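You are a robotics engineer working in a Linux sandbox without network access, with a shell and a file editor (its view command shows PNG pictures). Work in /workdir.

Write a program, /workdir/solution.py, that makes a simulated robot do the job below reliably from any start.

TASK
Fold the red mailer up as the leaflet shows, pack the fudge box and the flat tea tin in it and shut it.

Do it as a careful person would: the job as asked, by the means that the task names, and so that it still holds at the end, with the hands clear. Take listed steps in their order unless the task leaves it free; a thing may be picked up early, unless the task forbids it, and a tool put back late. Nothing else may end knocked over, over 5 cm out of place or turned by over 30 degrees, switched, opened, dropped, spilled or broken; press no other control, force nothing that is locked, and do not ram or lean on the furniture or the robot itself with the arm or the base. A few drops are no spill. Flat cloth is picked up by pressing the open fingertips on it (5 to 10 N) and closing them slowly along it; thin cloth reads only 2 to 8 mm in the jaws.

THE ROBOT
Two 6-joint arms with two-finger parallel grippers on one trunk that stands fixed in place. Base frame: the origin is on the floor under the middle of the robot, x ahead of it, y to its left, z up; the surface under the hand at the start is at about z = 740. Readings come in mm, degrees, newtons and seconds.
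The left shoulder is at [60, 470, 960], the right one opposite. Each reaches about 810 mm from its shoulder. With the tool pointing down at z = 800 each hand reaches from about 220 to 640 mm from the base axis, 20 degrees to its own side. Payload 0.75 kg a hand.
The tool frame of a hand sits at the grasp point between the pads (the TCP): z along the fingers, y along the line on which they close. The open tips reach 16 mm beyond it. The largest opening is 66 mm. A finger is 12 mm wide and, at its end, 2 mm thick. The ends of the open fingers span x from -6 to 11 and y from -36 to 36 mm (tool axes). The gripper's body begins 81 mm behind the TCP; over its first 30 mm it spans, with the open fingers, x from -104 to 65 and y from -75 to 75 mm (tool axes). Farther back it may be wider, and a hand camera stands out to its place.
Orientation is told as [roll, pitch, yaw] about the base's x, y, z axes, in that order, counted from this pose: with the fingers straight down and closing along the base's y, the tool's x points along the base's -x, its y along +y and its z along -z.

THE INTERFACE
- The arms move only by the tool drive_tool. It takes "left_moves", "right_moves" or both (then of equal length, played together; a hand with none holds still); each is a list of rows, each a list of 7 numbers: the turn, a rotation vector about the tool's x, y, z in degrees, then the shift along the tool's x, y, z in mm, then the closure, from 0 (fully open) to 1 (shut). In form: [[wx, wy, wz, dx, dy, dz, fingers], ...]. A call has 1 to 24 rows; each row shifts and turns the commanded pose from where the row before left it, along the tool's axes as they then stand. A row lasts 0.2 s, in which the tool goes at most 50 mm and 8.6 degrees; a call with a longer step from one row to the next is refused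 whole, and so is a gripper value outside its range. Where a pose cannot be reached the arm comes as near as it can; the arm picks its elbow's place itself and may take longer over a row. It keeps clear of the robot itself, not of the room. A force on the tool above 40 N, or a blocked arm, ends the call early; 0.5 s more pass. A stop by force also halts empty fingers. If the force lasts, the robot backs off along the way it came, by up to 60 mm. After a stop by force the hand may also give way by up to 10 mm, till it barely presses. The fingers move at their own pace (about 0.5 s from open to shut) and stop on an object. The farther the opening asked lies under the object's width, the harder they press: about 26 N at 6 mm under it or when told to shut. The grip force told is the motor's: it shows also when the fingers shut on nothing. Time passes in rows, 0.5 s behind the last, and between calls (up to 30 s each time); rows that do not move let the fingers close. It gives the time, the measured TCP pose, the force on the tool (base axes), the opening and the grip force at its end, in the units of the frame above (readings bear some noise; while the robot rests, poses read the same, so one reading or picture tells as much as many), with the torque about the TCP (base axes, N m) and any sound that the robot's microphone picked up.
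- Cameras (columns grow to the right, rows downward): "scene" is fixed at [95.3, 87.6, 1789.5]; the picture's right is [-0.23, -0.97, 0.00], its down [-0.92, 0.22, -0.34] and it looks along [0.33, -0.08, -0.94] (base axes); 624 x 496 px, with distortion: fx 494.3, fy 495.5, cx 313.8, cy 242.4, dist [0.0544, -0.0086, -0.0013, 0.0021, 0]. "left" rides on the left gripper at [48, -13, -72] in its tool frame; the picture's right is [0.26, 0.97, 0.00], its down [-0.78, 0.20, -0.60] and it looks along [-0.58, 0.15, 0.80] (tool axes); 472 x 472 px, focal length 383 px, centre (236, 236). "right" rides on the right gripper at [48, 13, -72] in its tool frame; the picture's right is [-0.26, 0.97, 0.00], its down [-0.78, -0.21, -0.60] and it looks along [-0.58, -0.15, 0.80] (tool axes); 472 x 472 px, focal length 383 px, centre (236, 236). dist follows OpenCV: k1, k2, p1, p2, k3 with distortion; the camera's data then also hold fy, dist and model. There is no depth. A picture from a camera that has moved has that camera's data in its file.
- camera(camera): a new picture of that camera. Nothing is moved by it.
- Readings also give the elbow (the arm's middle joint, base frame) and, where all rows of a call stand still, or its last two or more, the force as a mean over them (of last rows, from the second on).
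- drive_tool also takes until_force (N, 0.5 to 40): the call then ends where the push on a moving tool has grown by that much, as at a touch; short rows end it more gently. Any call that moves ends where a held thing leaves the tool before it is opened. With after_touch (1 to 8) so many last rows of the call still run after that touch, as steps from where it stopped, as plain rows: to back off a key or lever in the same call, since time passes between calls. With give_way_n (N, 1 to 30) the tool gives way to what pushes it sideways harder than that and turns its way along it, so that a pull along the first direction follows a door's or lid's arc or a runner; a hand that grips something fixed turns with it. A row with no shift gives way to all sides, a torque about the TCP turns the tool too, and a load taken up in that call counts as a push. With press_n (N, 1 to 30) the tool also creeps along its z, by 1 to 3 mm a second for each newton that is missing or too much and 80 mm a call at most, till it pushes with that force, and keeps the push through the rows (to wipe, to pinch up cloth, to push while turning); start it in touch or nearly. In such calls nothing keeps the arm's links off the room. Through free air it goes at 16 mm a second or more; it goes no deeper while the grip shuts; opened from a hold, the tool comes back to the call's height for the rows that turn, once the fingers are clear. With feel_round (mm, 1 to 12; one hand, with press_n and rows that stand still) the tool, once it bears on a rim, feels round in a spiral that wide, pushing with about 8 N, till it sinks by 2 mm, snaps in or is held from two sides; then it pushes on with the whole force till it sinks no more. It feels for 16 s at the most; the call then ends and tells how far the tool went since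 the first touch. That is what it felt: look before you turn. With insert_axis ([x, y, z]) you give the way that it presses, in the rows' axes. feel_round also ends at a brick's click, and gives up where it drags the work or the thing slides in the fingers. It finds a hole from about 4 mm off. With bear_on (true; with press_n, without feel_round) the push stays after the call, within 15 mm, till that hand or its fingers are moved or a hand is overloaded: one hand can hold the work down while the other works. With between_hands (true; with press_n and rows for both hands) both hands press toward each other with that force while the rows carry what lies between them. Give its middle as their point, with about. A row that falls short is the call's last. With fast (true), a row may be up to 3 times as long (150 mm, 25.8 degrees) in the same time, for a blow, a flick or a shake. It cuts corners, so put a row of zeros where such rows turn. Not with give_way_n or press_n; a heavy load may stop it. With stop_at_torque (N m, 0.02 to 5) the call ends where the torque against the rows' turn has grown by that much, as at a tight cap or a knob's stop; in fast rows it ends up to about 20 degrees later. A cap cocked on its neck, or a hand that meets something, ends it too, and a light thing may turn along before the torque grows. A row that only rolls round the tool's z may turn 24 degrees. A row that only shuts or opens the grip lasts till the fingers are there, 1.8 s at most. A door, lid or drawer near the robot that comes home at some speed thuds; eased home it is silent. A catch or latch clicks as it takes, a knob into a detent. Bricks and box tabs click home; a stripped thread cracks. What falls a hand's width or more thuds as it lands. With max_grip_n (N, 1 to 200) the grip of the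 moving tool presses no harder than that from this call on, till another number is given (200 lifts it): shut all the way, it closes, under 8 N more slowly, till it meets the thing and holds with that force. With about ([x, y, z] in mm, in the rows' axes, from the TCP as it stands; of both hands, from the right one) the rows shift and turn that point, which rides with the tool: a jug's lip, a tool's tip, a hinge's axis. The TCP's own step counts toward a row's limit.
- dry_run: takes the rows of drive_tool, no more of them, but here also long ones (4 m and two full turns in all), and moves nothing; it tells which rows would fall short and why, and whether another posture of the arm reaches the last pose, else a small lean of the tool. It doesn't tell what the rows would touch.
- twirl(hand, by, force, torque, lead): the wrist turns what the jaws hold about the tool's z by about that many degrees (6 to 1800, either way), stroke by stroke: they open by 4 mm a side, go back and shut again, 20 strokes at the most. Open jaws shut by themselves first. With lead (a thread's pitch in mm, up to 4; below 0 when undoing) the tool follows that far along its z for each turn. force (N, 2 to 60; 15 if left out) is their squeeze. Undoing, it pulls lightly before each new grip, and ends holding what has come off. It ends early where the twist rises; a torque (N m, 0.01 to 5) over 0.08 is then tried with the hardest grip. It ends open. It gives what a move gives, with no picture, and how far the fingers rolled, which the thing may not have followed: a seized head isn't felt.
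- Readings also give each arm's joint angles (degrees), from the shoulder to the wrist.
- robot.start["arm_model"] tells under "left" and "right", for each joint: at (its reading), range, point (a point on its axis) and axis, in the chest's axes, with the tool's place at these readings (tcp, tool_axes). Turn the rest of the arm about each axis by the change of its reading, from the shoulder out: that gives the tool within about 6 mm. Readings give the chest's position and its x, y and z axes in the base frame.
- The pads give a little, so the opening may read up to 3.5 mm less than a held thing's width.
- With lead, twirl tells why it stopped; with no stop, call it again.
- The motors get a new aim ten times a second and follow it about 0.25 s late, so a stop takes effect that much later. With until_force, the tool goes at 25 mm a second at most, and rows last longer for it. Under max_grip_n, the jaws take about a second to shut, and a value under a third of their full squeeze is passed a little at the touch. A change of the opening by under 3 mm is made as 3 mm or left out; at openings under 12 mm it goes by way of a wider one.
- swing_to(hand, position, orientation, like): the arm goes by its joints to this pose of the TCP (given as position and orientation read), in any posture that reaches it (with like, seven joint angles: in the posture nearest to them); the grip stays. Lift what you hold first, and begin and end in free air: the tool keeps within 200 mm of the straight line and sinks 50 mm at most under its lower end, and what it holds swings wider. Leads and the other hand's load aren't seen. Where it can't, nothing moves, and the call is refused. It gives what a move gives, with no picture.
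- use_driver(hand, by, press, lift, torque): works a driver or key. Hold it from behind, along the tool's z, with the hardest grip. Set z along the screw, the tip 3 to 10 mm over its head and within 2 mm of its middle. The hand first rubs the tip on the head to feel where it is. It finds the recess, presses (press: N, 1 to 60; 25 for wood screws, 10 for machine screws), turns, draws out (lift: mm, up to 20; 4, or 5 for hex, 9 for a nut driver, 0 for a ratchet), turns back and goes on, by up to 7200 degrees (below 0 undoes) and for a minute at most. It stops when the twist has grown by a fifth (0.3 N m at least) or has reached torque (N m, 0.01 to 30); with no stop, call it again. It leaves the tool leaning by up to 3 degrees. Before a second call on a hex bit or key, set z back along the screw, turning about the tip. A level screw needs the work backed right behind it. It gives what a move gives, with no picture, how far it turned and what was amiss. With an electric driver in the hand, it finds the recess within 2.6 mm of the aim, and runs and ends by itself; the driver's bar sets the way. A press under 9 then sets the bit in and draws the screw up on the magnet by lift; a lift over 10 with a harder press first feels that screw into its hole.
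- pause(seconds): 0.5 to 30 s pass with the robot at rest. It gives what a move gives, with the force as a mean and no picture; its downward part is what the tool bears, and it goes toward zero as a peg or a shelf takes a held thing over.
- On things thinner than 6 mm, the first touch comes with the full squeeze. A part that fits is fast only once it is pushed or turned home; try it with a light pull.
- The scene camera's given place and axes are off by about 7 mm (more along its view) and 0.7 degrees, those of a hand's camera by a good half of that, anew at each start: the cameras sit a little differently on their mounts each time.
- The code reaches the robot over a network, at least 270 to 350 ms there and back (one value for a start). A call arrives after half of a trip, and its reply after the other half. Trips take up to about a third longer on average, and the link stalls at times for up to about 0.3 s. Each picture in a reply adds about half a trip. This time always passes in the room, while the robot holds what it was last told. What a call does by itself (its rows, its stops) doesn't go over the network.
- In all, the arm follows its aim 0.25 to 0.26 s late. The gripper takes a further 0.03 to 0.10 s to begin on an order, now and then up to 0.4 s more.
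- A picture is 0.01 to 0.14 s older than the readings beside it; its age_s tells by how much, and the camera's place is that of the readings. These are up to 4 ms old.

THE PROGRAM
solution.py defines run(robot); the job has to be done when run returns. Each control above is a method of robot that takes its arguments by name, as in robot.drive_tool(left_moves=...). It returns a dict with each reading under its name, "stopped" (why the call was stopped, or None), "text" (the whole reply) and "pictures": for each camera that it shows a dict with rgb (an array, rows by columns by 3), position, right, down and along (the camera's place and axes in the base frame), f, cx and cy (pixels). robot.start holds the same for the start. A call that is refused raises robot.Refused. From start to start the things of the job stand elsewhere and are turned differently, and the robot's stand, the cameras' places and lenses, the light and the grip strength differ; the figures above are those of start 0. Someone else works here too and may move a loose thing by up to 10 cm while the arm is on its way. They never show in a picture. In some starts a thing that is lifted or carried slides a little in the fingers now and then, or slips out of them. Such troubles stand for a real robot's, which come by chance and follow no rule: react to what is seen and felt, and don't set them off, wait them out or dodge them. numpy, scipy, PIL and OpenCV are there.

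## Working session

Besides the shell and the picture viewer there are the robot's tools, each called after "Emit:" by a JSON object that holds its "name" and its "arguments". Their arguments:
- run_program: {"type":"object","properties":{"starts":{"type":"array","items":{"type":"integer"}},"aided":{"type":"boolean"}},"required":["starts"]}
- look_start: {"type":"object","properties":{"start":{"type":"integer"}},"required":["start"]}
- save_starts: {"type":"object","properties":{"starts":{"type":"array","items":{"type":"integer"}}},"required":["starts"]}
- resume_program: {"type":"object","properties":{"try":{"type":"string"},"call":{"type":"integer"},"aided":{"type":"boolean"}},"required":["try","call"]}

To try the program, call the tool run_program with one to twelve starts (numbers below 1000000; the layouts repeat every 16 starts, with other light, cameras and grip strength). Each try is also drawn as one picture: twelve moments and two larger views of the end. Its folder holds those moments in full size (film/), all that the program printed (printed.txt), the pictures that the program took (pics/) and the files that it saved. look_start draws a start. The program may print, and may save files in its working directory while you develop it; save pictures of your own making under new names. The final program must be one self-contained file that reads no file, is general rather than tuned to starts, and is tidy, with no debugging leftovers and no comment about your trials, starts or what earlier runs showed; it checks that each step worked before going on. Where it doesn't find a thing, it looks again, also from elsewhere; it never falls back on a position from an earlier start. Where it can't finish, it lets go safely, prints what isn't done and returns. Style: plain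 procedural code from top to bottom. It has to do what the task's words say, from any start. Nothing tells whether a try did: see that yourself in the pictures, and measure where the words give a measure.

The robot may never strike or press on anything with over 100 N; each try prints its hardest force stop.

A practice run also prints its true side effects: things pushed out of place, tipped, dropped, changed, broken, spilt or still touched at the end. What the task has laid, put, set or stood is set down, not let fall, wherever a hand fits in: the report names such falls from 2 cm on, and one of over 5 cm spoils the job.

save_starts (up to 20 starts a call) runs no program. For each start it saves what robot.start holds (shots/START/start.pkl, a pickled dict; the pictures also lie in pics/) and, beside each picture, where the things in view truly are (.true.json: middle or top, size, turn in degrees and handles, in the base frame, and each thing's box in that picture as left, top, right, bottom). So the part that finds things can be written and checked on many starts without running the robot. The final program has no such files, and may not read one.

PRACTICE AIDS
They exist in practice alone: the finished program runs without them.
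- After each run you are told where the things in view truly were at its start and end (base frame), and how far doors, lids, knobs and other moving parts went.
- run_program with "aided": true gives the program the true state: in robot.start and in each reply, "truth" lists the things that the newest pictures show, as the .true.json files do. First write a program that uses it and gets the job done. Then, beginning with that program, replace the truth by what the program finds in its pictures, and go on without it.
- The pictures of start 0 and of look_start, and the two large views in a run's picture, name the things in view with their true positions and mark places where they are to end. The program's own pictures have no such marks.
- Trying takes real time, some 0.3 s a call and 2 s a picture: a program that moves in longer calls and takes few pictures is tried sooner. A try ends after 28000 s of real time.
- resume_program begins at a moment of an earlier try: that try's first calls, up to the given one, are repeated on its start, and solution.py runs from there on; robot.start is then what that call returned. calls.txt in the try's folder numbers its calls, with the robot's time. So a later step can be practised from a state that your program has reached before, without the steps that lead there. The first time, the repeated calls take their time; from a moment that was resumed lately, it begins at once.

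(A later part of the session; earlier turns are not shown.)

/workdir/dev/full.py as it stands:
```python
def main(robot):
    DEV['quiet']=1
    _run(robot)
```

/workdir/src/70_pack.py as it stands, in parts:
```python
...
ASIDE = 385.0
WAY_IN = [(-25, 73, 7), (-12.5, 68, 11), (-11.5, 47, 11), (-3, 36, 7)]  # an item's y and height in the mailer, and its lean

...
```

Emit:
{"name": "resume_program", "arguments": {"try": "092_start2020", "call": 431, "aided": true}}

```text
start 2020: the program ran to its end; ended at 1654 s after 159 calls; force stops 0; side effects: none; picture: runs/094_start2020/film.png
truly, at the start (base frame, mm): red mailer middle [342.0, 28.0, 741.0], turned -88.0 degrees; fudge box middle [316.0, 317.0, 748.0], turned 43.0 degrees; red mailer inside top [346.0, 28.0, 743.0], turned -88.0 degrees; flat tea tin middle [387.0, -285.0, 748.0], turned -154.0 degrees; red mailer right wall top middle [347.0, -122.0, 741.0], turned to -0.0 degrees (shut 90.0, open 0.0); red mailer right outer wall middle [346.0, -90.0, 741.0], turned to -0.0 degrees (shut 90.0, open 0.0); red mailer right inner wall middle [349.0, -154.0, 741.0], turned to -0.0 degrees (shut 90.0, open 0.0); red mailer left outer wall middle [338.0, 145.0, 741.0], turned to -0.0 degrees (shut 90.0, open 0.0); red mailer right front ear middle [267.0, -83.0, 741.0], turned to -0.0 degrees (shut 90.0, open 0.0); red mailer left wall top middle [337.0, 177.0, 741.0], turned to -0.0 degrees (shut 90.0, open 0.0); red mailer right back ear middle [425.0, -77.0, 741.0], turned to 0.0 degrees (shut 90.0, open 0.0); red mailer left front ear middle [259.0, 132.0, 741.0], turned to -0.0 degrees (shut 90.0, open 0.0); red mailer left inner wall middle [336.0, 209.0, 741.0],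 turned to -0.0 degrees (shut 90.0, open 0.0); red mailer left back ear middle [417.0, 138.0, 741.0], turned to 0.0 degrees (shut 90.0, open 0.0); red mailer front wall middle [262.0, 25.0, 741.0], turned to 0.0 degrees (shut 90.0, open 0.0); red mailer back wall middle [423.0, 30.0, 741.0], turned to -0.0 degrees (shut 90.0, open 0.0)
truly, at the end (base frame, mm): red mailer middle [386.0, -2.0, 741.0], turned -91.0 degrees; fudge box middle [387.0, -5.0, 751.0], turned 89.0 degrees; red mailer inside top [390.0, -2.0, 743.0], turned -91.0 degrees; flat tea tin middle [387.0, -4.0, 768.0], turned 89.0 degrees; red mailer right lid wing middle [449.0, -101.0, 848.0], turned to 0.1 degrees (shut 90.0, open 0.0); red mailer left lid wing middle [453.0, 95.0, 848.0], turned to 0.1 degrees (shut 90.0, open 0.0); red mailer right wall top middle [385.0, -87.0, 799.0], turned to 92.6 degrees (shut 90.0, open 0.0); red mailer left wall top middle [388.0, 84.0, 799.0], turned to 92.8 degrees (shut 90.0, open 0.0); red mailer right outer wall middle [385.0, -90.0, 771.0], turned to 89.5 degrees (shut 90.0, open 0.0); red mailer right front ear middle [355.0, -86.0, 769.0], turned to 89.4 degrees (shut 90.0, open 0.0); red mailer right inner wall middle [385.0, -83.0, 771.0], turned to 86.6 degrees (shut 90.0, open 0.0); red mailer right back ear middle [414.0, -87.0, 769.0], turned to 89.4 degrees (shut 90.0, open 0.0); red mailer left outer wall middle [388.0, 87.0, 771.0], turned to 89.5 degrees (shut 90.0, open 0.0); red mailer tuck flap middle [469.0, -3.0, 921.0], turned to 0.1 degrees (shut 90.0, open 0.0); red mailer left front ear middle [358.0, 84.0, 769.0], turned to 89.4 degrees (shut 90.0, open 0.0); red mailer left inner wall middle [388.0, 80.0, 771.0], turned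 to 86.5 degrees (shut 90.0, open 0.0)
truly, parts that move: red mailer right wall top turns from 90 (shut) to 0 (open) degrees: -0 at the start, -0 to 94.5 on the way, 92.6 at the end; red mailer right outer wall turns from 90 (shut) to 0 (open) degrees: -0 at the start, -0 to 90.3 on the way, 89.5 at the end; red mailer right inner wall turns from 90 (shut) to 0 (open) degrees: -0 at the start, -0 to 86.6 on the way, 86.6 at the end; red mailer left outer wall turns from 90 (shut) to 0 (open) degrees: -0 at the start, -0 to 90.4 on the way, 89.5 at the end; red mailer right front ear turns from 90 (shut) to 0 (open) degrees: -0 at the start, -0 to 89.5 on the way, 89.4 at the end; red mailer left wall top turns from 90 (shut) to 0 (open) degrees: -0 at the start, -0 to 94.9 on the way, 92.8 at the end; red mailer right back ear turns from 90 (shut) to 0 (open) degrees: 0 at the start, 0 to 89.4 on the way, 89.4 at the end; red mailer left front ear turns from 90 (shut) to 0 (open) degrees: -0 at the start, -0 to 90 on the way, 89.4 at the end
t done: packing the tin, since the flat tea tin is no longer where it was.
[541 1517s] AGAIN packing the tin the flat tea tin is no longer where it was | B=89 F=89 LID=-13 box 385 2 741 yaw -91 tilt 0
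   ~~ 553 agree 0.91 box [384.8  -1.6 -91.1] err [-0.4  0.1  0.1] 
   ** 554 fudge scene top 760.0 0.82 [385.6  -5.4 448.8] [386.0, -3.0, 751.0] 89.0
   ** 554 flat  scene top 777.0 0.55 [381.8  -1.  269.2] [304.0, -402.0, 748.0] -168.0
   ** 555 fudge left top 760.0 0.79 [384.8  -9.5 448.5] [386.0, -3.0, 751.0] 89.0
   ** 555 flat  left top 777.0 0.63 [383.9  11.6 268.6] [304.0, -402.0, 748.0] -168.0
   ** 556 fudge right top 760.0 0.72 [385.3   6.5 449.2] [386.0, -3.0, 751.0] 89.0
   ** 556 flat  right top 777.0 0.61 [384.1 -16.3 268.8] [304.0, -402.0, 748.0] -168.0
   ** 559 flat  scene top 757.0 0.93 [ 302.1 -404.5  371.8] [304.0, -402.0, 748.0] -168.0
[563 1581s] hold l:[-83.7   0.1  63.3] e[ 0.6  2.2 -1.2] F[-2.  2. 24.] | B=89 F=89 LID=-13 box 385 1 741 yaw -91 tilt 0
   ~~ 566 agree 0.88 box [384.8  -1.3 -91.1] err [-0.5  0.2  0.1] 
   ** 568 flat  right top 757.0 0.96 [ 300.  -403.2  191.8] [304.0, -402.0, 748.0] -168.0
[569 1598s] above r:[403.8 -74.   32.4] e[ 1.2 -1.  -3.6] F[-0.  0.  2.] | B=89 F=90 LID=-13 box 385 1 741 yaw -91 tilt 0
   ** 570 flat  right top 757.0 0.94 [ 300.  -403.4   12. ] [304.0, -402.0, 748.0] -168.0
[571 1602s] around r:[401.6 -74.3   2.2] e[-0.1 -2.1 -3.8] F[-1.  0.  2.] | B=89 F=90 LID=-13 box 385 1 741 yaw -91 tilt 0
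[572 1604s] grip 53.0 r:[401.7 -74.7   2. ] e[ 0.  -2.5 -4. ] F[-0.  0.  3.] | B=90 F=90 LID=-13 box 385 1 741 yaw -91 tilt 0
[574 1612s] front r:[  5.6 -43.5  87. ] e[ 1.6 -0.  -3. ] F[ 5. -2. -1.] | B=90 F=90 LID=-13 box 385 0 741 yaw -91 tilt 0
[575 1614s] over r:[  4.9 -11.3  71.6] e[ 0.9 -0.3 -2.4] F[-1.  1.  1.] | B=90 F=90 LID=-13 box 385 0 741 yaw -91 tilt 0
[576 1617s] low r:[ 5.  -1.9 39.4] e[ 1.  -0.4 -2.6] F[ 5. -3.  1.] | B=90 F=90 LID=-13 box 385 0 741 yaw -91 tilt 0
[578 1620s] down r:[ 5.1 -0.3 22.8] e[ 1.1 -1.8 -3.2] F[-1. -0.  8.] | B=87 F=90 LID=-23 box 385 0 741 yaw -91 tilt 0
[579 1622s] open r:[ 6.1 -0.5 21.1] e[ 2.1 -2.  -4.9] F[-1. -1.  5.] | B=87 F=89 LID=-23 box 385 0 741 yaw -91 tilt 0
   ~~ 589 agree 0.93 box [385.7  -3.8 -91.2] err [-0.5  0.4  0.1] 
   ** 590 fudge scene top 760.0 0.60 [389.5  -8.4 268.2] [387.0, -5.0, 751.0] 89.0
   ** 590 flat  scene top 777.0 0.85 [385.1  -6.5  88.4] [387.0, -4.0, 768.0] 89.0
[590 1651s] DONE packing the tin |  box 386 -2 741 yaw -91 tilt 0
```

```bash
cd /workdir && grep -v '\*\*' runs/094_start2020/log.txt | head -42 | sed -E 's/(L|R)(be|fe|in|out|top)=[0-9]+ //g' | cut -c1-170
```

```text
[432 1210s] over l:[ -5.5 -10.2  69.2] e[-1.5  0.8 -4.8] F[2. 1. 1.] | B=90 F=90 box 382 2 742 yaw -90 tilt 0
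[433 1212s] mid l:[-6.8 -9.5 47.1] e[-2.8  0.5 -5.9] F[-0. -0.  1.] | B=90 F=90 box 382 2 742 yaw -90 tilt 0
[434 1214s] low l:[-3.9 -2.1 38.7] e[ 0.1 -0.6 -3.3] F[-4. -5.  1.] | B=88 F=90 LID=-8 box 382 2 742 yaw -90 tilt 0
[436 1219s] over l:[-6.1 -7.9 69.1] e[-2.1 -0.9 -4.9] F[1. 1. 0.] | B=89 F=90 box 382 2 742 yaw -90 tilt 0
[437 1221s] mid l:[-6.1 -5.6 48.5] e[-2.1  0.4 -4.5] F[ 1. -0.  0.] | B=89 F=90 box 382 2 742 yaw -90 tilt 0
[438 1223s] low l:[-3.2  1.6 39.2] e[ 0.8 -0.9 -2.8] F[-4. -5.  0.] | B=88 F=90 LID=-10 box 382 2 742 yaw -90 tilt 0
[440 1229s] over l:[ -5.4 -14.   69.1] e[-1.4  1.  -4.9] F[1. 1. 0.] | B=89 F=90 box 382 2 742 yaw -90 tilt 0
[441 1230s] mid l:[ -5.6 -12.4  49.4] e[-1.6  1.6 -3.6] F[0. 1. 2.] | B=89 F=90 box 382 2 742 yaw -90 tilt 0
[442 1232s] low l:[-4.6 -5.5 38. ] e[-0.6  0.  -4. ] F[-4. -4.  0.] | B=89 F=90 LID=-6 box 382 2 742 yaw -90 tilt 0
[444 1238s] over l:[-5.6 -3.4 68.6] e[-1.6 -0.4 -5.4] F[-0. -0.  0.] | B=89 F=89 box 382 2 742 yaw -90 tilt 0
[445 1240s] mid l:[-3.7  5.5 62.3] e[0.3 7.5 9.3] F[-2. -0. 12.] | B=89 F=89 LID=-5 box 382 2 741 yaw -90 tilt 0
[446 1242s] low l:[-2.4 22.  61. ] e[ 1.6 15.5 19. ] F[-6.  0. 14.] | B=89 F=89 LID=-18 box 382 2 741 yaw -90 tilt 0
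[448 1248s] over l:[ -6.2 -15.1  64.6] e[-2.2 -0.1 -5.4] F[1. 1. 0.] | B=89 F=89 LID=-5 box 382 3 742 yaw -90 tilt 0
[449 1249s] mid l:[ -5.5 -11.5  47.9] e[-1.5  2.5 -1.1] F[1. 0. 3.] | B=89 F=89 LID=-5 box 382 3 741 yaw -90 tilt 0
[450 1251s] low l:[-5.1 -4.9 34.4] e[-1.1  0.6 -3.6] F[-4. -4.  1.] | B=89 F=89 LID=-7 box 382 3 742 yaw -90 tilt 0
[452 1257s] over l:[-5.6 -6.7 75.7] e[-1.6  0.3 -5.3] F[1. 0. 1.] | B=89 F=89 LID=-5 box 382 3 742 yaw -90 tilt 0
[453 1259s] mid l:[-6.  -5.5 55.3] e[-2.   0.5 -4.7] F[ 1. -0.  0.] | B=89 F=89 LID=-5 box 382 3 742 yaw -90 tilt 0
[454 1260s] low l:[-4.9  2.8 45.7] e[-0.9  0.3 -3.3] F[-4. -4.  1.] | B=89 F=89 LID=-10 box 382 3 742 yaw -90 tilt 0
[455 1264s] front l:[ -6.1 -38.3  91.7] e[-2.1  1.2 -5.3] F[-1. -1. -3.] | B=89 F=89 LID=-5 box 382 3 742 yaw -90 tilt 0
[457 1270s] low l:[-1.6  6.4 21.5] e[2.4 4.9 3.5] F[-1. -3.  4.] | B=85 F=89 LID=-22 box 384 3 741 yaw -92 tilt 0
[458 1272s] down l:[-2.5  4.   8.5] e[ 1.5  2.5 -0.5] F[ 1. -2.  6.] | B=85 F=89 LID=-28 box 384 3 741 yaw -92 tilt 0
   ~~ 476 agree 0.91 box [385.5   1.6 -93.2] err [0. 0. 0.] 
[476 1318s] afresh | F=89 LID=-12 box 386 4 741 yaw -93 tilt 0
[486 1354s] hold r:[85.4 -3.7 62.3] e[ 1.1 -1.5 -2.1] F[ 0.  3. 20.] | B=89 F=89 LID=-12 box 386 4 742 yaw -93 tilt 0
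   ~~ 489 agree 0.87 box [385.    0.2 -93.2] err [-0.6 -1.3  0.1] 
[493 1374s] above l:[-391.4  -29.7   30. ] e[-0.3 -1.4 -6. ] F[0. 1. 1.] | B=89 F=90 LID=-12 box 385 4 742 yaw -93 tilt 1
[495 1378s] around l:[-391.7  -29.8    1.8] e[-0.9 -2.6 -4.2] F[-2. -5. 10.] | B=89 F=90 LID=-12 box 385 4 743 yaw -93 tilt 1
[496 1380s] grip 51.0 l:[-391.9  -28.5    1.6] e[-1.  -1.3 -4.4] F[-1. -2.  8.] | B=89 F=90 LID=-12 box 385 4 743 yaw -93 tilt 1
[498 1388s] front l:[ -5.3 -43.   84.1] e[-1.3  0.5 -5.9] F[-3. -2. -1.] | B=89 F=90 LID=-12 box 385 4 743 yaw -93 tilt 1
[499 1390s] over l:[ -5.3 -11.4  67.6] e[-1.3 -0.4 -6.4] F[-0.  1. -0.] | B=89 F=90 LID=-12 box 385 4 743 yaw -93 tilt 1
[500 1392s] low l:[-5.2 -0.1 36.8] e[-1.2  1.4 -5.2] F[-5. -3. -0.] | B=89 F=90 LID=-12 box 385 4 743 yaw -93 tilt 1
[502 1396s] down l:[-2.5  2.2  7. ] e[ 1.5  0.7 -2. ] F[-1. -4.  5.] | B=85 F=90 LID=-30 box 386 4 741 yaw -94 tilt 0
[503 1398s] open l:[-2.7  2.1  6.7] e[ 1.3  0.6 -2.3] F[-2. -3.  6.] | B=85 F=87 LID=-28 box 386 4 741 yaw -94 tilt 0
   ~~ 513 agree 0.91 box [386.2   2.1 -94.7] err [0.2 0.3 0.5] 
[514 1427s] DONE packing the fudge box |  box 386 4 741 yaw -95 tilt 0
[517 1448s] grip r:[ 33.1 -53.6  40.9] e[ 1.1 -2.3 -1.6] F[ 0. -1.  7.] | B=89 F=89 LID=-12 box 389 4 745 yaw -95 tilt 4
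[519 1453s] carried r:[ 33.8 -51.4 110.2] e[ 1.8 -0.1 -2.3] F[ 1. -0. -2.] | B=89 F=89 LID=-13 box 385 2 741 yaw -91 tilt 0
   ~~ 524 agree 0.92 box [384.3  -0.7 -91.1] err [-0.2 -0.   0.2] 
[534 1500s] hold l:[-82.6  -0.6  64.1] e[ 1.7  1.5 -0.4] F[ 1.  3. 23.] | B=89 F=89 LID=-13 box 385 2 741 yaw -91 tilt 0
   ~~ 537 agree 0.90 box [384.3  -0.5 -91. ] err [-0.3  0.1  0.2] 
[540 1517s] above r:[386.1   7.1  32.6] e[ 1.8 -1.7 -3.4] F[0. 0. 1.] | B=89 F=89 LID=-13 box 385 2 741 yaw -91 tilt 0
[541 1517s] AGAIN packing the tin the flat tea tin is no longer where it was | B=89 F=89 LID=-13 box 385 2 741 yaw -91 tilt 0
```

```bash
cd /workdir && sed -i 's/WAY_IN = \[(-25, 73, 7), (-12.5, 68, 11), (-11.5, 47, 11), (-3, 36, 7)\]/WAY_IN = [(-25, 73, 7), (-12, 69, 13), (-11, 48, 13), (-3, 36, 7)]/' src/70_pack.py && grep -n "WAY_IN =" src/70_pack.py && dev/b.sh dev/full.py
```

```text
7:WAY_IN = [(-25, 73, 7), (-12, 69, 13), (-11, 48, 13), (-3, 36, 7)]  # an item's y and height in the mailer, and its lean
built
```

Emit:
{"name": "run_program", "arguments": {"starts": [3000,3001,3002,3003,3004,3005,3006,3007,3008,3009,3010,3011]}}

```text
start 3000: the program ran to its end; ended at 1554 s after 559 calls; force stops 0; side effects: none; picture: runs/095_start3000/film.png
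truly, at the start (base frame, mm): red mailer middle [331.0, 123.0, 741.0], turned -105.0 degrees; fudge box middle [254.0, 383.0, 748.0], turned 62.0 degrees; red mailer inside top [335.0, 122.0, 743.0], turned -105.0 degrees; flat tea tin middle [335.0, -294.0, 748.0], turned 162.0 degrees; red mailer right inner wall middle [285.0, -53.0, 741.0], turned to -0.0 degrees (shut 90.0, open 0.0); red mailer right wall top middle [293.0, -22.0, 741.0], turned to -0.0 degrees (shut 90.0, open 0.0); red mailer right outer wall middle [301.0, 9.0, 741.0], turned to -0.0 degrees (shut 90.0, open 0.0); red mailer right back ear middle [380.0, -1.0, 741.0], turned to 0.0 degrees (shut 90.0, open 0.0); red mailer right front ear middle [227.0, 39.0, 741.0], turned to -0.0 degrees (shut 90.0, open 0.0); red mailer left outer wall middle [361.0, 236.0, 741.0], turned to -0.0 degrees (shut 90.0, open 0.0); red mailer left wall top middle [369.0, 268.0, 741.0], turned to -0.0 degrees (shut 90.0, open 0.0); red mailer right lid wing middle [461.0, -13.0, 741.0], turned to 0.0 degrees (shut 90.0, open 0.0); red mailer left front ear middle [282.0, 247.0, 741.0], turned to -0.0 degrees (shut 90.0, open 0.0); red mailer left inner wall middle [377.0, 298.0, 741.0], turned to -0.0 degrees (shut 90.0, open 0.0); red mailer left back ear middle [435.0, 206.0, 741.0], turned to 0.0 degrees (shut 90.0, open 0.0); red mailer back wall middle [409.0, 102.0, 741.0], turned to -0.0 degrees (shut 90.0, open 0.0)
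truly, at the end (base frame, mm): red mailer right wall top middle [390.0, -87.0, 799.0], turned to 93.6 degrees (shut 90.0, open 0.0); red mailer left wall top middle [384.0, 84.0, 799.0], turned to 92.8 degrees (shut 90.0, open 0.0); red mailer right outer wall middle [390.0, -90.0, 771.0], turned to 89.5 degrees (shut 90.0, open 0.0); red mailer left outer wall middle [384.0, 87.0, 771.0], turned to 89.5 degrees (shut 90.0, open 0.0); red mailer right lid wing middle [391.0, -79.0, 776.0], turned to 88.9 degrees (shut 90.0, open 0.0); red mailer right inner wall middle [390.0, -83.0, 771.0], turned to 85.7 degrees (shut 90.0, open 0.0); red mailer left lid wing middle [385.0, 76.0, 776.0], turned to 88.9 degrees (shut 90.0, open 0.0); red mailer left inner wall middle [384.0, 80.0, 771.0], turned to 86.5 degrees (shut 90.0, open 0.0); red mailer lid middle [387.0, -1.0, 797.0], turned to 91.3 degrees (shut 90.0, open 0.0); red mailer front wall middle [335.0, -3.0, 770.0], turned to 89.2 degrees (shut 90.0, open 0.0); red mailer tuck flap middle [338.0, -3.0, 770.0], turned to 88.2 degrees (shut 90.0, open 0.0); red mailer back wall middle [438.0, 0.0, 771.0], turned to 91.2 degrees (shut 90.0, open 0.0); mailer leaflet middle [748.0, 128.0, 873.0], turned -87.0 degrees
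truly, parts that move: red mailer right inner wall turns from 90 (shut) to 0 (open) degrees: -0 at the start, -8.6 to 110.2 on the way, 85.7 at the end; red mailer right wall top turns from 90 (shut) to 0 (open) degrees: -0 at the start, -0 to 95.2 on the way, 93.6 at the end; red mailer right outer wall turns from 90 (shut) to 0 (open) degrees: -0 at the start, -0.2 to 90.6 on the way, 89.5 at the end; red mailer right back ear turns from 90 (shut) to 0 (open) degrees: 0 at the start, -31.4 to 166.2 on the way, 89.4 at the end; red mailer right front ear turns from 90 (shut) to 0 (open) degrees: -0 at the start, -26.2 to 164.8 on the way, 89.4 at the end; red mailer left outer wall turns from 90 (shut) to 0 (open) degrees: -0 at the start, -4.2 to 90.5 on the way, 89.5 at the end; red mailer left wall top turns from 90 (shut) to 0 (open) degrees: -0 at the start, -4 to 98.4 on the way, 92.8 at the end; red mailer right lid wing turns from 90 (shut) to 0 (open) degrees: 0 at the start, -0.1 to 163.2 on the way, 88.9 at the end
The mailer is folded, packed and shut.

start 3001: the program ran to its end; ended at 1640 s after 587 calls; force stops 0; side effects: none; picture: runs/095_start3001/film.png
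truly, at the start (base frame, mm): red mailer middle [385.0, -31.0, 741.0], turned -52.0 degrees; fudge box middle [361.0, 351.0, 748.0], turned 135.0 degrees; red mailer inside top [388.0, -28.0, 743.0], turned -52.0 degrees; flat tea tin middle [343.0, -423.0, 748.0], turned -158.0 degrees; red mailer left back ear middle [382.0, 103.0, 741.0], turned to 0.0 degrees (shut 90.0, open 0.0); red mailer left outer wall middle [314.0, 63.0, 741.0], turned to -0.0 degrees (shut 90.0, open 0.0); red mailer left wall top middle [294.0, 88.0, 741.0], turned to -0.0 degrees (shut 90.0, open 0.0); red mailer left inner wall middle [275.0, 113.0, 741.0], turned to -0.0 degrees (shut 90.0, open 0.0); red mailer right front ear middle [388.0, -164.0, 741.0], turned to -0.0 degrees (shut 90.0, open 0.0); red mailer left front ear middle [257.0, 6.0, 741.0], turned to -0.0 degrees (shut 90.0, open 0.0); red mailer right inner wall middle [496.0, -174.0, 741.0], turned to -0.0 degrees (shut 90.0, open 0.0); red mailer left lid wing middle [452.0, 145.0, 741.0], turned to 0.0 degrees (shut 90.0, open 0.0); red mailer right wall top middle [477.0, -149.0, 741.0], turned to -0.0 degrees (shut 90.0, open 0.0); red mailer back wall middle [449.0, 19.0, 741.0], turned to -0.0 degrees (shut 90.0, open 0.0); red mailer right outer wall middle [457.0, -124.0, 741.0], turned to -0.0 degrees (shut 90.0, open 0.0); red mailer lid middle [512.0, 67.0, 741.0], turned to -0.0 degrees (shut 90.0, open 0.0)
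truly, at the end (base frame, mm): red mailer left wall top middle [388.0, 85.0, 799.0], turned to 93.6 degrees (shut 90.0, open 0.0); red mailer right wall top middle [388.0, -85.0, 799.0], turned to 93.5 degrees (shut 90.0, open 0.0); red mailer left outer wall middle [388.0, 89.0, 771.0], turned to 89.5 degrees (shut 90.0, open 0.0); red mailer right outer wall middle [388.0, -88.0, 771.0], turned to 89.5 degrees (shut 90.0, open 0.0); red mailer left lid wing middle [389.0, 77.0, 776.0], turned to 88.9 degrees (shut 90.0, open 0.0); red mailer left inner wall middle [388.0, 81.0, 771.0], turned to 85.7 degrees (shut 90.0, open 0.0); red mailer right lid wing middle [389.0, -77.0, 776.0], turned to 88.9 degrees (shut 90.0, open 0.0); red mailer right inner wall middle [388.0, -81.0, 771.0], turned to 85.8 degrees (shut 90.0, open 0.0); red mailer lid middle [388.0, 0.0, 797.0], turned to 91.4 degrees (shut 90.0, open 0.0); red mailer front wall middle [336.0, 0.0, 770.0], turned to 89.3 degrees (shut 90.0, open 0.0); red mailer tuck flap middle [339.0, 0.0, 769.0], turned to 88.1 degrees (shut 90.0, open 0.0); red mailer back wall middle [439.0, 0.0, 771.0], turned to 91.2 degrees (shut 90.0, open 0.0)
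truly, parts that move: red mailer left back ear turns from 90 (shut) to 0 (open) degrees: 0 at the start, -23.1 to 161 on the way, 89.4 at the end; red mailer left outer wall turns from 90 (shut) to 0 (open) degrees: -0 at the start, -2.3 to 90.5 on the way, 89.5 at the end; red mailer left wall top turns from 90 (shut) to 0 (open) degrees: -0 at the start, -0.3 to 98.6 on the way, 93.6 at the end; red mailer left inner wall turns from 90 (shut) to 0 (open) degrees: -0 at the start, -0 to 109.4 on the way, 85.7 at the end; red mailer right front ear turns from 90 (shut) to 0 (open) degrees: -0 at the start, -25.4 to 165.8 on the way, 89.4 at the end; red mailer left front ear turns from 90 (shut) to 0 (open) degrees: -0 at the start, -25.6 to 166.7 on the way, 89.4 at the end; red mailer right inner wall turns from 90 (shut) to 0 (open) degrees: -0 at the start, -0.1 to 110.2 on the way, 85.8 at the end; red mailer left lid wing turns from 90 (shut) to 0 (open) degrees: 0 at the start, -1.1 to 161.9 on the way, 88.9 at the end
The mailer is folded, packed and shut.

start 3002: the program ran to its end; ended at 1695 s after 622 calls; force stops 1, the hardest at 40 N; side effects: none; picture: runs/095_start3002/film.png
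truly, at the start (base frame, mm): red mailer middle [366.0, -89.0, 741.0], turned -137.0 degrees; fudge box middle [296.0, 330.0, 748.0], turned -81.0 degrees; red mailer inside top [369.0, -92.0, 743.0], turned -137.0 degrees; flat tea tin middle [267.0, -403.0, 748.0], turned 108.0 degrees; red mailer left front ear middle [390.0, 42.0, 741.0], turned to -0.0 degrees (shut 90.0, open 0.0); red mailer front wall middle [311.0, -30.0, 741.0], turned to 0.0 degrees (shut 90.0, open 0.0); red mailer right back ear middle [341.0, -220.0, 741.0], turned to 0.0 degrees (shut 90.0, open 0.0); red mailer left outer wall middle [452.0, -8.0, 741.0], turned to -0.0 degrees (shut 90.0, open 0.0); red mailer left wall top middle [475.0, 14.0, 741.0], turned to -0.0 degrees (shut 90.0, open 0.0); red mailer right lid wing middle [403.0, -272.0, 741.0], turned to 0.0 degrees (shut 90.0, open 0.0); red mailer left inner wall middle [498.0, 35.0, 741.0], turned to -0.0 degrees (shut 90.0, open 0.0); red mailer right outer wall middle [280.0, -169.0, 741.0], turned to -0.0 degrees (shut 90.0, open 0.0); red mailer right wall top middle [256.0, -191.0, 741.0], turned to -0.0 degrees (shut 90.0, open 0.0); red mailer back wall middle [421.0, -148.0, 741.0], turned to -0.0 degrees (shut 90.0, open 0.0); red mailer right inner wall middle [233.0, -212.0, 741.0], turned to -0.0 degrees (shut 90.0, open 0.0); red mailer lid middle [475.0, -205.0, 741.0], turned to -0.0 degrees (shut 90.0, open 0.0)
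truly, at the end (base frame, mm): red mailer left wall top middle [385.0, 85.0, 799.0], turned to 93.4 degrees (shut 90.0, open 0.0); red mailer right wall top middle [386.0, -85.0, 799.0], turned to 93.1 degrees (shut 90.0, open 0.0); red mailer left outer wall middle [385.0, 89.0, 771.0], turned to 89.5 degrees (shut 90.0, open 0.0); red mailer right outer wall middle [386.0, -88.0, 771.0], turned to 89.5 degrees (shut 90.0, open 0.0); red mailer left lid wing middle [386.0, 77.0, 776.0], turned to 88.9 degrees (shut 90.0, open 0.0); red mailer right lid wing middle [387.0, -77.0, 776.0], turned to 88.9 degrees (shut 90.0, open 0.0); red mailer left inner wall middle [385.0, 81.0, 771.0], turned to 85.9 degrees (shut 90.0, open 0.0); red mailer right inner wall middle [386.0, -81.0, 771.0], turned to 86.2 degrees (shut 90.0, open 0.0); red mailer lid middle [385.0, 0.0, 797.0], turned to 91.3 degrees (shut 90.0, open 0.0); red mailer front wall middle [333.0, 0.0, 770.0], turned to 89.2 degrees (shut 90.0, open 0.0); red mailer back wall middle [436.0, 0.0, 771.0], turned to 91.2 degrees (shut 90.0, open 0.0)
truly, parts that move: red mailer left front ear turns from 90 (shut) to 0 (open) degrees: -0 at the start, -27 to 167.4 on the way, 89.4 at the end; red mailer front wall turns from 90 (shut) to 0 (open) degrees: 0 at the start, 0 to 146.2 on the way, 89.2 at the end; red mailer right back ear turns from 90 (shut) to 0 (open) degrees: 0 at the start, -31.3 to 161.6 on the way, 89.4 at the end; red mailer left outer wall turns from 90 (shut) to 0 (open) degrees: -0 at the start, -3.2 to 90.6 on the way, 89.5 at the end; red mailer left wall top turns from 90 (shut) to 0 (open) degrees: -0 at the start, -3.6 to 98.2 on the way, 93.4 at the end; red mailer right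 lid wing turns from 90 (shut) to 0 (open) degrees: 0 at the start, -1.1 to 166.7 on the way, 88.9 at the end; red mailer left inner wall turns from 90 (shut) to 0 (open) degrees: -0 at the start, -0 to 110.1 on the way, 85.9 at the end; red mailer right outer wall turns from 90 (shut) to 0 (open) degrees: -0 at the start, -0.3 to 91.1 on the way, 89.5 at the end
The flat mailer has stuck on its way.
The mailer is folded, packed and shut.

start 3003: the program ran to its end; ended at 1709 s after 617 calls; force stops 0; side effects: none; picture: runs/095_start3003/film.png
truly, at the start (base frame, mm): red mailer middle [398.0, 80.0, 741.0], turned -146.0 degrees; fudge box middle [460.0, 338.0, 748.0], turned 59.0 degrees; red mailer inside top [400.0, 76.0, 743.0], turned -146.0 degrees; flat tea tin middle [528.0, -288.0, 748.0], turned -57.0 degrees; red mailer front wall middle [353.0, 146.0, 741.0], turned to 0.0 degrees (shut 90.0, open 0.0); red mailer left front ear middle [443.0, 205.0, 741.0], turned to -0.0 degrees (shut 90.0, open 0.0); red mailer right inner wall middle [248.0, -22.0, 741.0], turned to 0.0 degrees (shut 90.0, open 0.0); red mailer right wall top middle [274.0, -5.0, 741.0], turned to -0.0 degrees (shut 90.0, open 0.0); red mailer right back ear middle [354.0, -46.0, 741.0], turned to 0.0 degrees (shut 90.0, open 0.0); red mailer right outer wall middle [301.0, 14.0, 741.0], turned to -0.0 degrees (shut 90.0, open 0.0); red mailer left outer wall middle [495.0, 145.0, 741.0], turned to -0.0 degrees (shut 90.0, open 0.0); red mailer right front ear middle [265.0, 85.0, 741.0], turned to -0.0 degrees (shut 90.0, open 0.0); red mailer left wall top middle [522.0, 164.0, 741.0], turned to -0.0 degrees (shut 90.0, open 0.0); red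 mailer right lid wing middle [406.0, -108.0, 741.0], turned to 0.0 degrees (shut 90.0, open 0.0); red mailer left inner wall middle [548.0, 181.0, 741.0], turned to -0.0 degrees (shut 90.0, open 0.0); red mailer back wall middle [443.0, 13.0, 741.0], turned to -0.0 degrees (shut 90.0, open 0.0)
truly, at the end (base frame, mm): red mailer left wall top middle [396.0, 82.0, 799.0], turned to 93.3 degrees (shut 90.0, open 0.0); red mailer right wall top middle [394.0, -88.0, 799.0], turned to 93.5 degrees (shut 90.0, open 0.0); red mailer left outer wall middle [396.0, 85.0, 771.0], turned to 89.5 degrees (shut 90.0, open 0.0); red mailer left lid wing middle [397.0, 74.0, 776.0], turned to 88.9 degrees (shut 90.0, open 0.0); red mailer left inner wall middle [396.0, 78.0, 771.0], turned to 86.0 degrees (shut 90.0, open 0.0); red mailer right outer wall middle [394.0, -92.0, 771.0], turned to 89.5 degrees (shut 90.0, open 0.0); red mailer right lid wing middle [395.0, -80.0, 776.0], turned to 88.9 degrees (shut 90.0, open 0.0); red mailer right inner wall middle [394.0, -84.0, 771.0], turned to 85.8 degrees (shut 90.0, open 0.0); red mailer lid middle [395.0, -3.0, 797.0], turned to 91.5 degrees (shut 90.0, open 0.0); red mailer front wall middle [343.0, -2.0, 770.0], turned to 89.3 degrees (shut 90.0, open 0.0); red mailer tuck flap middle [346.0, -2.0, 769.0], turned to 88.1 degrees (shut 90.0, open 0.0); red mailer back wall middle [446.0, -4.0, 771.0], turned to 91.1 degrees (shut 90.0, open 0.0)
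truly, parts that move: red mailer front wall turns from 90 (shut) to 0 (open) degrees: 0 at the start, 0 to 146.1 on the way, 89.3 at the end; red mailer left front ear turns from 90 (shut) to 0 (open) degrees: -0 at the start, -26.5 to 165.1 on the way, 89.4 at the end; red mailer right inner wall turns from 90 (shut) to 0 (open) degrees: 0 at the start, 0 to 111.1 on the way, 85.8 at the end; red mailer right wall top turns from 90 (shut) to 0 (open) degrees: -0 at the start, -0 to 95.1 on the way, 93.5 at the end; red mailer right back ear turns from 90 (shut) to 0 (open) degrees: 0 at the start, -31.4 to 164.1 on the way, 89.4 at the end; red mailer right outer wall turns from 90 (shut) to 0 (open) degrees: -0 at the start, -0.1 to 90.9 on the way, 89.5 at the end; red mailer left outer wall turns from 90 (shut) to 0 (open) degrees: -0 at the start, -3.9 to 90.5 on the way, 89.5 at the end; red mailer right front ear turns from 90 (shut) to 0 (open) degrees: -0 at the start, -25.8 to 165.9 on the way, 89.4 at the end
The mailer is folded, packed and shut.

start 3004: the program ran to its end; ended at 1620 s after 583 calls; force stops 0; side effects: none; picture: runs/095_start3004/film.png
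truly, at the start (base frame, mm): red mailer middle [372.0, -49.0, 741.0], turned -102.0 degrees; fudge box middle [351.0, 414.0, 748.0], turned 106.0 degrees; red mailer inside top [376.0, -50.0, 743.0], turned -102.0 degrees; flat tea tin middle [360.0, -397.0, 748.0], turned 118.0 degrees; red mailer right outer wall middle [348.0, -164.0, 741.0], turned to -0.0 degrees (shut 90.0, open 0.0); red mailer right wall top middle [341.0, -196.0, 741.0], turned to -0.0 degrees (shut 90.0, open 0.0); red mailer right front ear middle [272.0, -138.0, 741.0], turned to -0.0 degrees (shut 90.0, open 0.0); red mailer right inner wall middle [334.0, -226.0, 741.0], turned to -0.0 degrees (shut 90.0, open 0.0); red mailer right back ear middle [427.0, -171.0, 741.0], turned to 0.0 degrees (shut 90.0, open 0.0); red mailer front wall middle [294.0, -32.0, 741.0], turned to 0.0 degrees (shut 90.0, open 0.0); red mailer back wall middle [451.0, -66.0, 741.0], turned to -0.0 degrees (shut 90.0, open 0.0); red mailer left front ear middle [318.0, 72.0, 741.0], turned to -0.0 degrees (shut 90.0, open 0.0); red mailer right lid wing middle [508.0, -179.0, 741.0], turned to 0.0 degrees (shut 90.0, open 0.0); red mailer left outer wall middle [397.0, 66.0, 741.0], turned to -0.0 degrees (shut 90.0, open 0.0); red mailer lid middle [528.0, -83.0, 741.0], turned to -0.0 degrees (shut 90.0, open 0.0); red mailer left wall top middle [404.0, 97.0, 741.0], turned to -0.0 degrees (shut 90.0, open 0.0)
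truly, at the end (base frame, mm): red mailer left wall top middle [392.0, 89.0, 799.0], turned to 93.6 degrees (shut 90.0, open 0.0); red mailer right wall top middle [398.0, -81.0, 799.0], turned to 93.6 degrees (shut 90.0, open 0.0); red mailer left outer wall middle [392.0, 92.0, 771.0], turned to 89.5 degrees (shut 90.0, open 0.0); red mailer right outer wall middle [398.0, -85.0, 771.0], turned to 89.5 degrees (shut 90.0, open 0.0); red mailer left lid wing middle [393.0, 81.0, 776.0], turned to 88.9 degrees (shut 90.0, open 0.0); red mailer left inner wall middle [392.0, 85.0, 771.0], turned to 85.6 degrees (shut 90.0, open 0.0); red mailer right lid wing middle [399.0, -73.0, 776.0], turned to 88.9 degrees (shut 90.0, open 0.0); red mailer right inner wall middle [398.0, -77.0, 771.0], turned to 85.6 degrees (shut 90.0, open 0.0); red mailer lid middle [395.0, 4.0, 797.0], turned to 91.4 degrees (shut 90.0, open 0.0); red mailer front wall middle [343.0, 2.0, 770.0], turned to 89.3 degrees (shut 90.0, open 0.0); red mailer tuck flap middle [346.0, 2.0, 769.0], turned to 88.1 degrees (shut 90.0, open 0.0); red mailer back wall middle [446.0, 6.0, 771.0], turned to 91.1 degrees (shut 90.0, open 0.0)
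truly, parts that move: red mailer right outer wall turns from 90 (shut) to 0 (open) degrees: -0 at the start, -0.1 to 90.9 on the way, 89.5 at the end; red mailer right wall top turns from 90 (shut) to 0 (open) degrees: -0 at the start, -0 to 95.3 on the way, 93.6 at the end; red mailer right front ear turns from 90 (shut) to 0 (open) degrees: -0 at the start, -24.9 to 166.4 on the way, 89.4 at the end; red mailer right inner wall turns from 90 (shut) to 0 (open) degrees: -0 at the start, -0 to 109.6 on the way, 85.6 at the end; red mailer right back ear turns from 90 (shut) to 0 (open) degrees: 0 at the start, -30.4 to 163.1 on the way, 89.4 at the end; red mailer front wall turns from 90 (shut) to 0 (open) degrees: 0 at the start, 0 to 145.7 on the way, 89.3 at the end; red mailer back wall turns from 90 (shut) to 0 (open) degrees: -0 at the start, -0 to 144.8 on the way, 91.1 at the end; red mailer left front ear turns from 90 (shut) to 0 (open) degrees: -0 at the start, -25 to 164.4 on the way, 89.4 at the end
The mailer is folded, packed and shut.

start 3005: the program ran to its end; ended at 1686 s after 598 calls; force stops 0; side effects: none; picture: runs/095_start3005/film.png
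truly, at the start (base frame, mm): red mailer middle [330.0, -1.0, 741.0], turned -79.0 degrees; fudge box middle [269.0, 352.0, 748.0], turned 148.0 degrees; red mailer inside top [334.0, 0.0, 743.0], turned -79.0 degrees; flat tea tin middle [351.0, -321.0, 748.0], turned 112.0 degrees; red mailer right inner wall middle [366.0, -179.0, 741.0], turned to -0.0 degrees (shut 90.0, open 0.0); red mailer right wall top middle [360.0, -148.0, 741.0], turned to -0.0 degrees (shut 90.0, open 0.0); red mailer right outer wall middle [353.0, -116.0, 741.0], turned to -0.0 degrees (shut 90.0, open 0.0); red mailer left back ear middle [387.0, 120.0, 741.0], turned to 0.0 degrees (shut 90.0, open 0.0); red mailer right back ear middle [429.0, -91.0, 741.0], turned to 0.0 degrees (shut 90.0, open 0.0); red mailer left wall top middle [301.0, 146.0, 741.0], turned to -0.0 degrees (shut 90.0, open 0.0); red mailer left lid wing middle [468.0, 126.0, 741.0], turned to 0.0 degrees (shut 90.0, open 0.0); red mailer left inner wall middle [295.0, 177.0, 741.0], turned to -0.0 degrees (shut 90.0, open 0.0); red mailer left outer wall middle [308.0, 114.0, 741.0], turned to -0.0 degrees (shut 90.0, open 0.0); red mailer right front ear middle [274.0, -122.0, 741.0], turned to -0.0 degrees (shut 90.0, open 0.0); red mailer right lid wing middle [506.0, -66.0, 741.0], turned to 0.0 degrees (shut 90.0, open 0.0); red mailer back wall middle [410.0, 15.0, 741.0], turned to -0.0 degrees (shut 90.0, open 0.0)
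truly, at the end (base frame, mm): red mailer right wall top middle [382.0, -90.0, 799.0], turned to 92.6 degrees (shut 90.0, open 0.0); red mailer left wall top middle [387.0, 80.0, 799.0], turned to 92.9 degrees (shut 90.0, open 0.0); red mailer right outer wall middle [382.0, -93.0, 771.0], turned to 89.5 degrees (shut 90.0, open 0.0); red mailer left outer wall middle [387.0, 84.0, 771.0], turned to 89.5 degrees (shut 90.0, open 0.0); red mailer right lid wing middle [384.0, -82.0, 776.0], turned to 88.9 degrees (shut 90.0, open 0.0); red mailer right inner wall middle [383.0, -86.0, 771.0], turned to 86.7 degrees (shut 90.0, open 0.0); red mailer left lid wing middle [388.0, 72.0, 776.0], turned to 88.9 degrees (shut 90.0, open 0.0); red mailer left inner wall middle [387.0, 76.0, 771.0], turned to 86.4 degrees (shut 90.0, open 0.0); red mailer lid middle [385.0, -5.0, 797.0], turned to 91.3 degrees (shut 90.0, open 0.0); red mailer front wall middle [333.0, -4.0, 770.0], turned to 89.2 degrees (shut 90.0, open 0.0); red mailer tuck flap middle [336.0, -4.0, 770.0], turned to 88.2 degrees (shut 90.0, open 0.0); red mailer back wall middle [436.0, -6.0, 771.0], turned to 91.2 degrees (shut 90.0, open 0.0)
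truly, parts that move: red mailer right inner wall turns from 90 (shut) to 0 (open) degrees: -0 at the start, -0.1 to 110.6 on the way, 86.7 at the end; red mailer right wall top turns from 90 (shut) to 0 (open) degrees: -0 at the start, -0.7 to 95.3 on the way, 92.6 at the end; red mailer right outer wall turns from 90 (shut) to 0 (open) degrees: -0 at the start, -0.1 to 91 on the way, 89.5 at the end; red mailer left back ear turns from 90 (shut) to 0 (open) degrees: 0 at the start, -24 to 161.3 on the way, 89.4 at the end; red mailer right back ear turns from 90 (shut) to 0 (open) degrees: 0 at the start, -32.7 to 158.6 on the way, 89.4 at the end; red mailer left wall top turns from 90 (shut) to 0 (open) degrees: -0 at the start, -1 to 99.1 on the way, 92.9 at the end; red mailer left lid wing turns from 90 (shut) to 0 (open) degrees: 0 at the start, -2.5 to 162.8 on the way, 88.9 at the end; red mailer left inner wall turns from 90 (shut) to 0 (open) degrees: -0 at the start, -0 to 109.8 on the way, 86.4 at the end
The mailer is folded, packed and shut.

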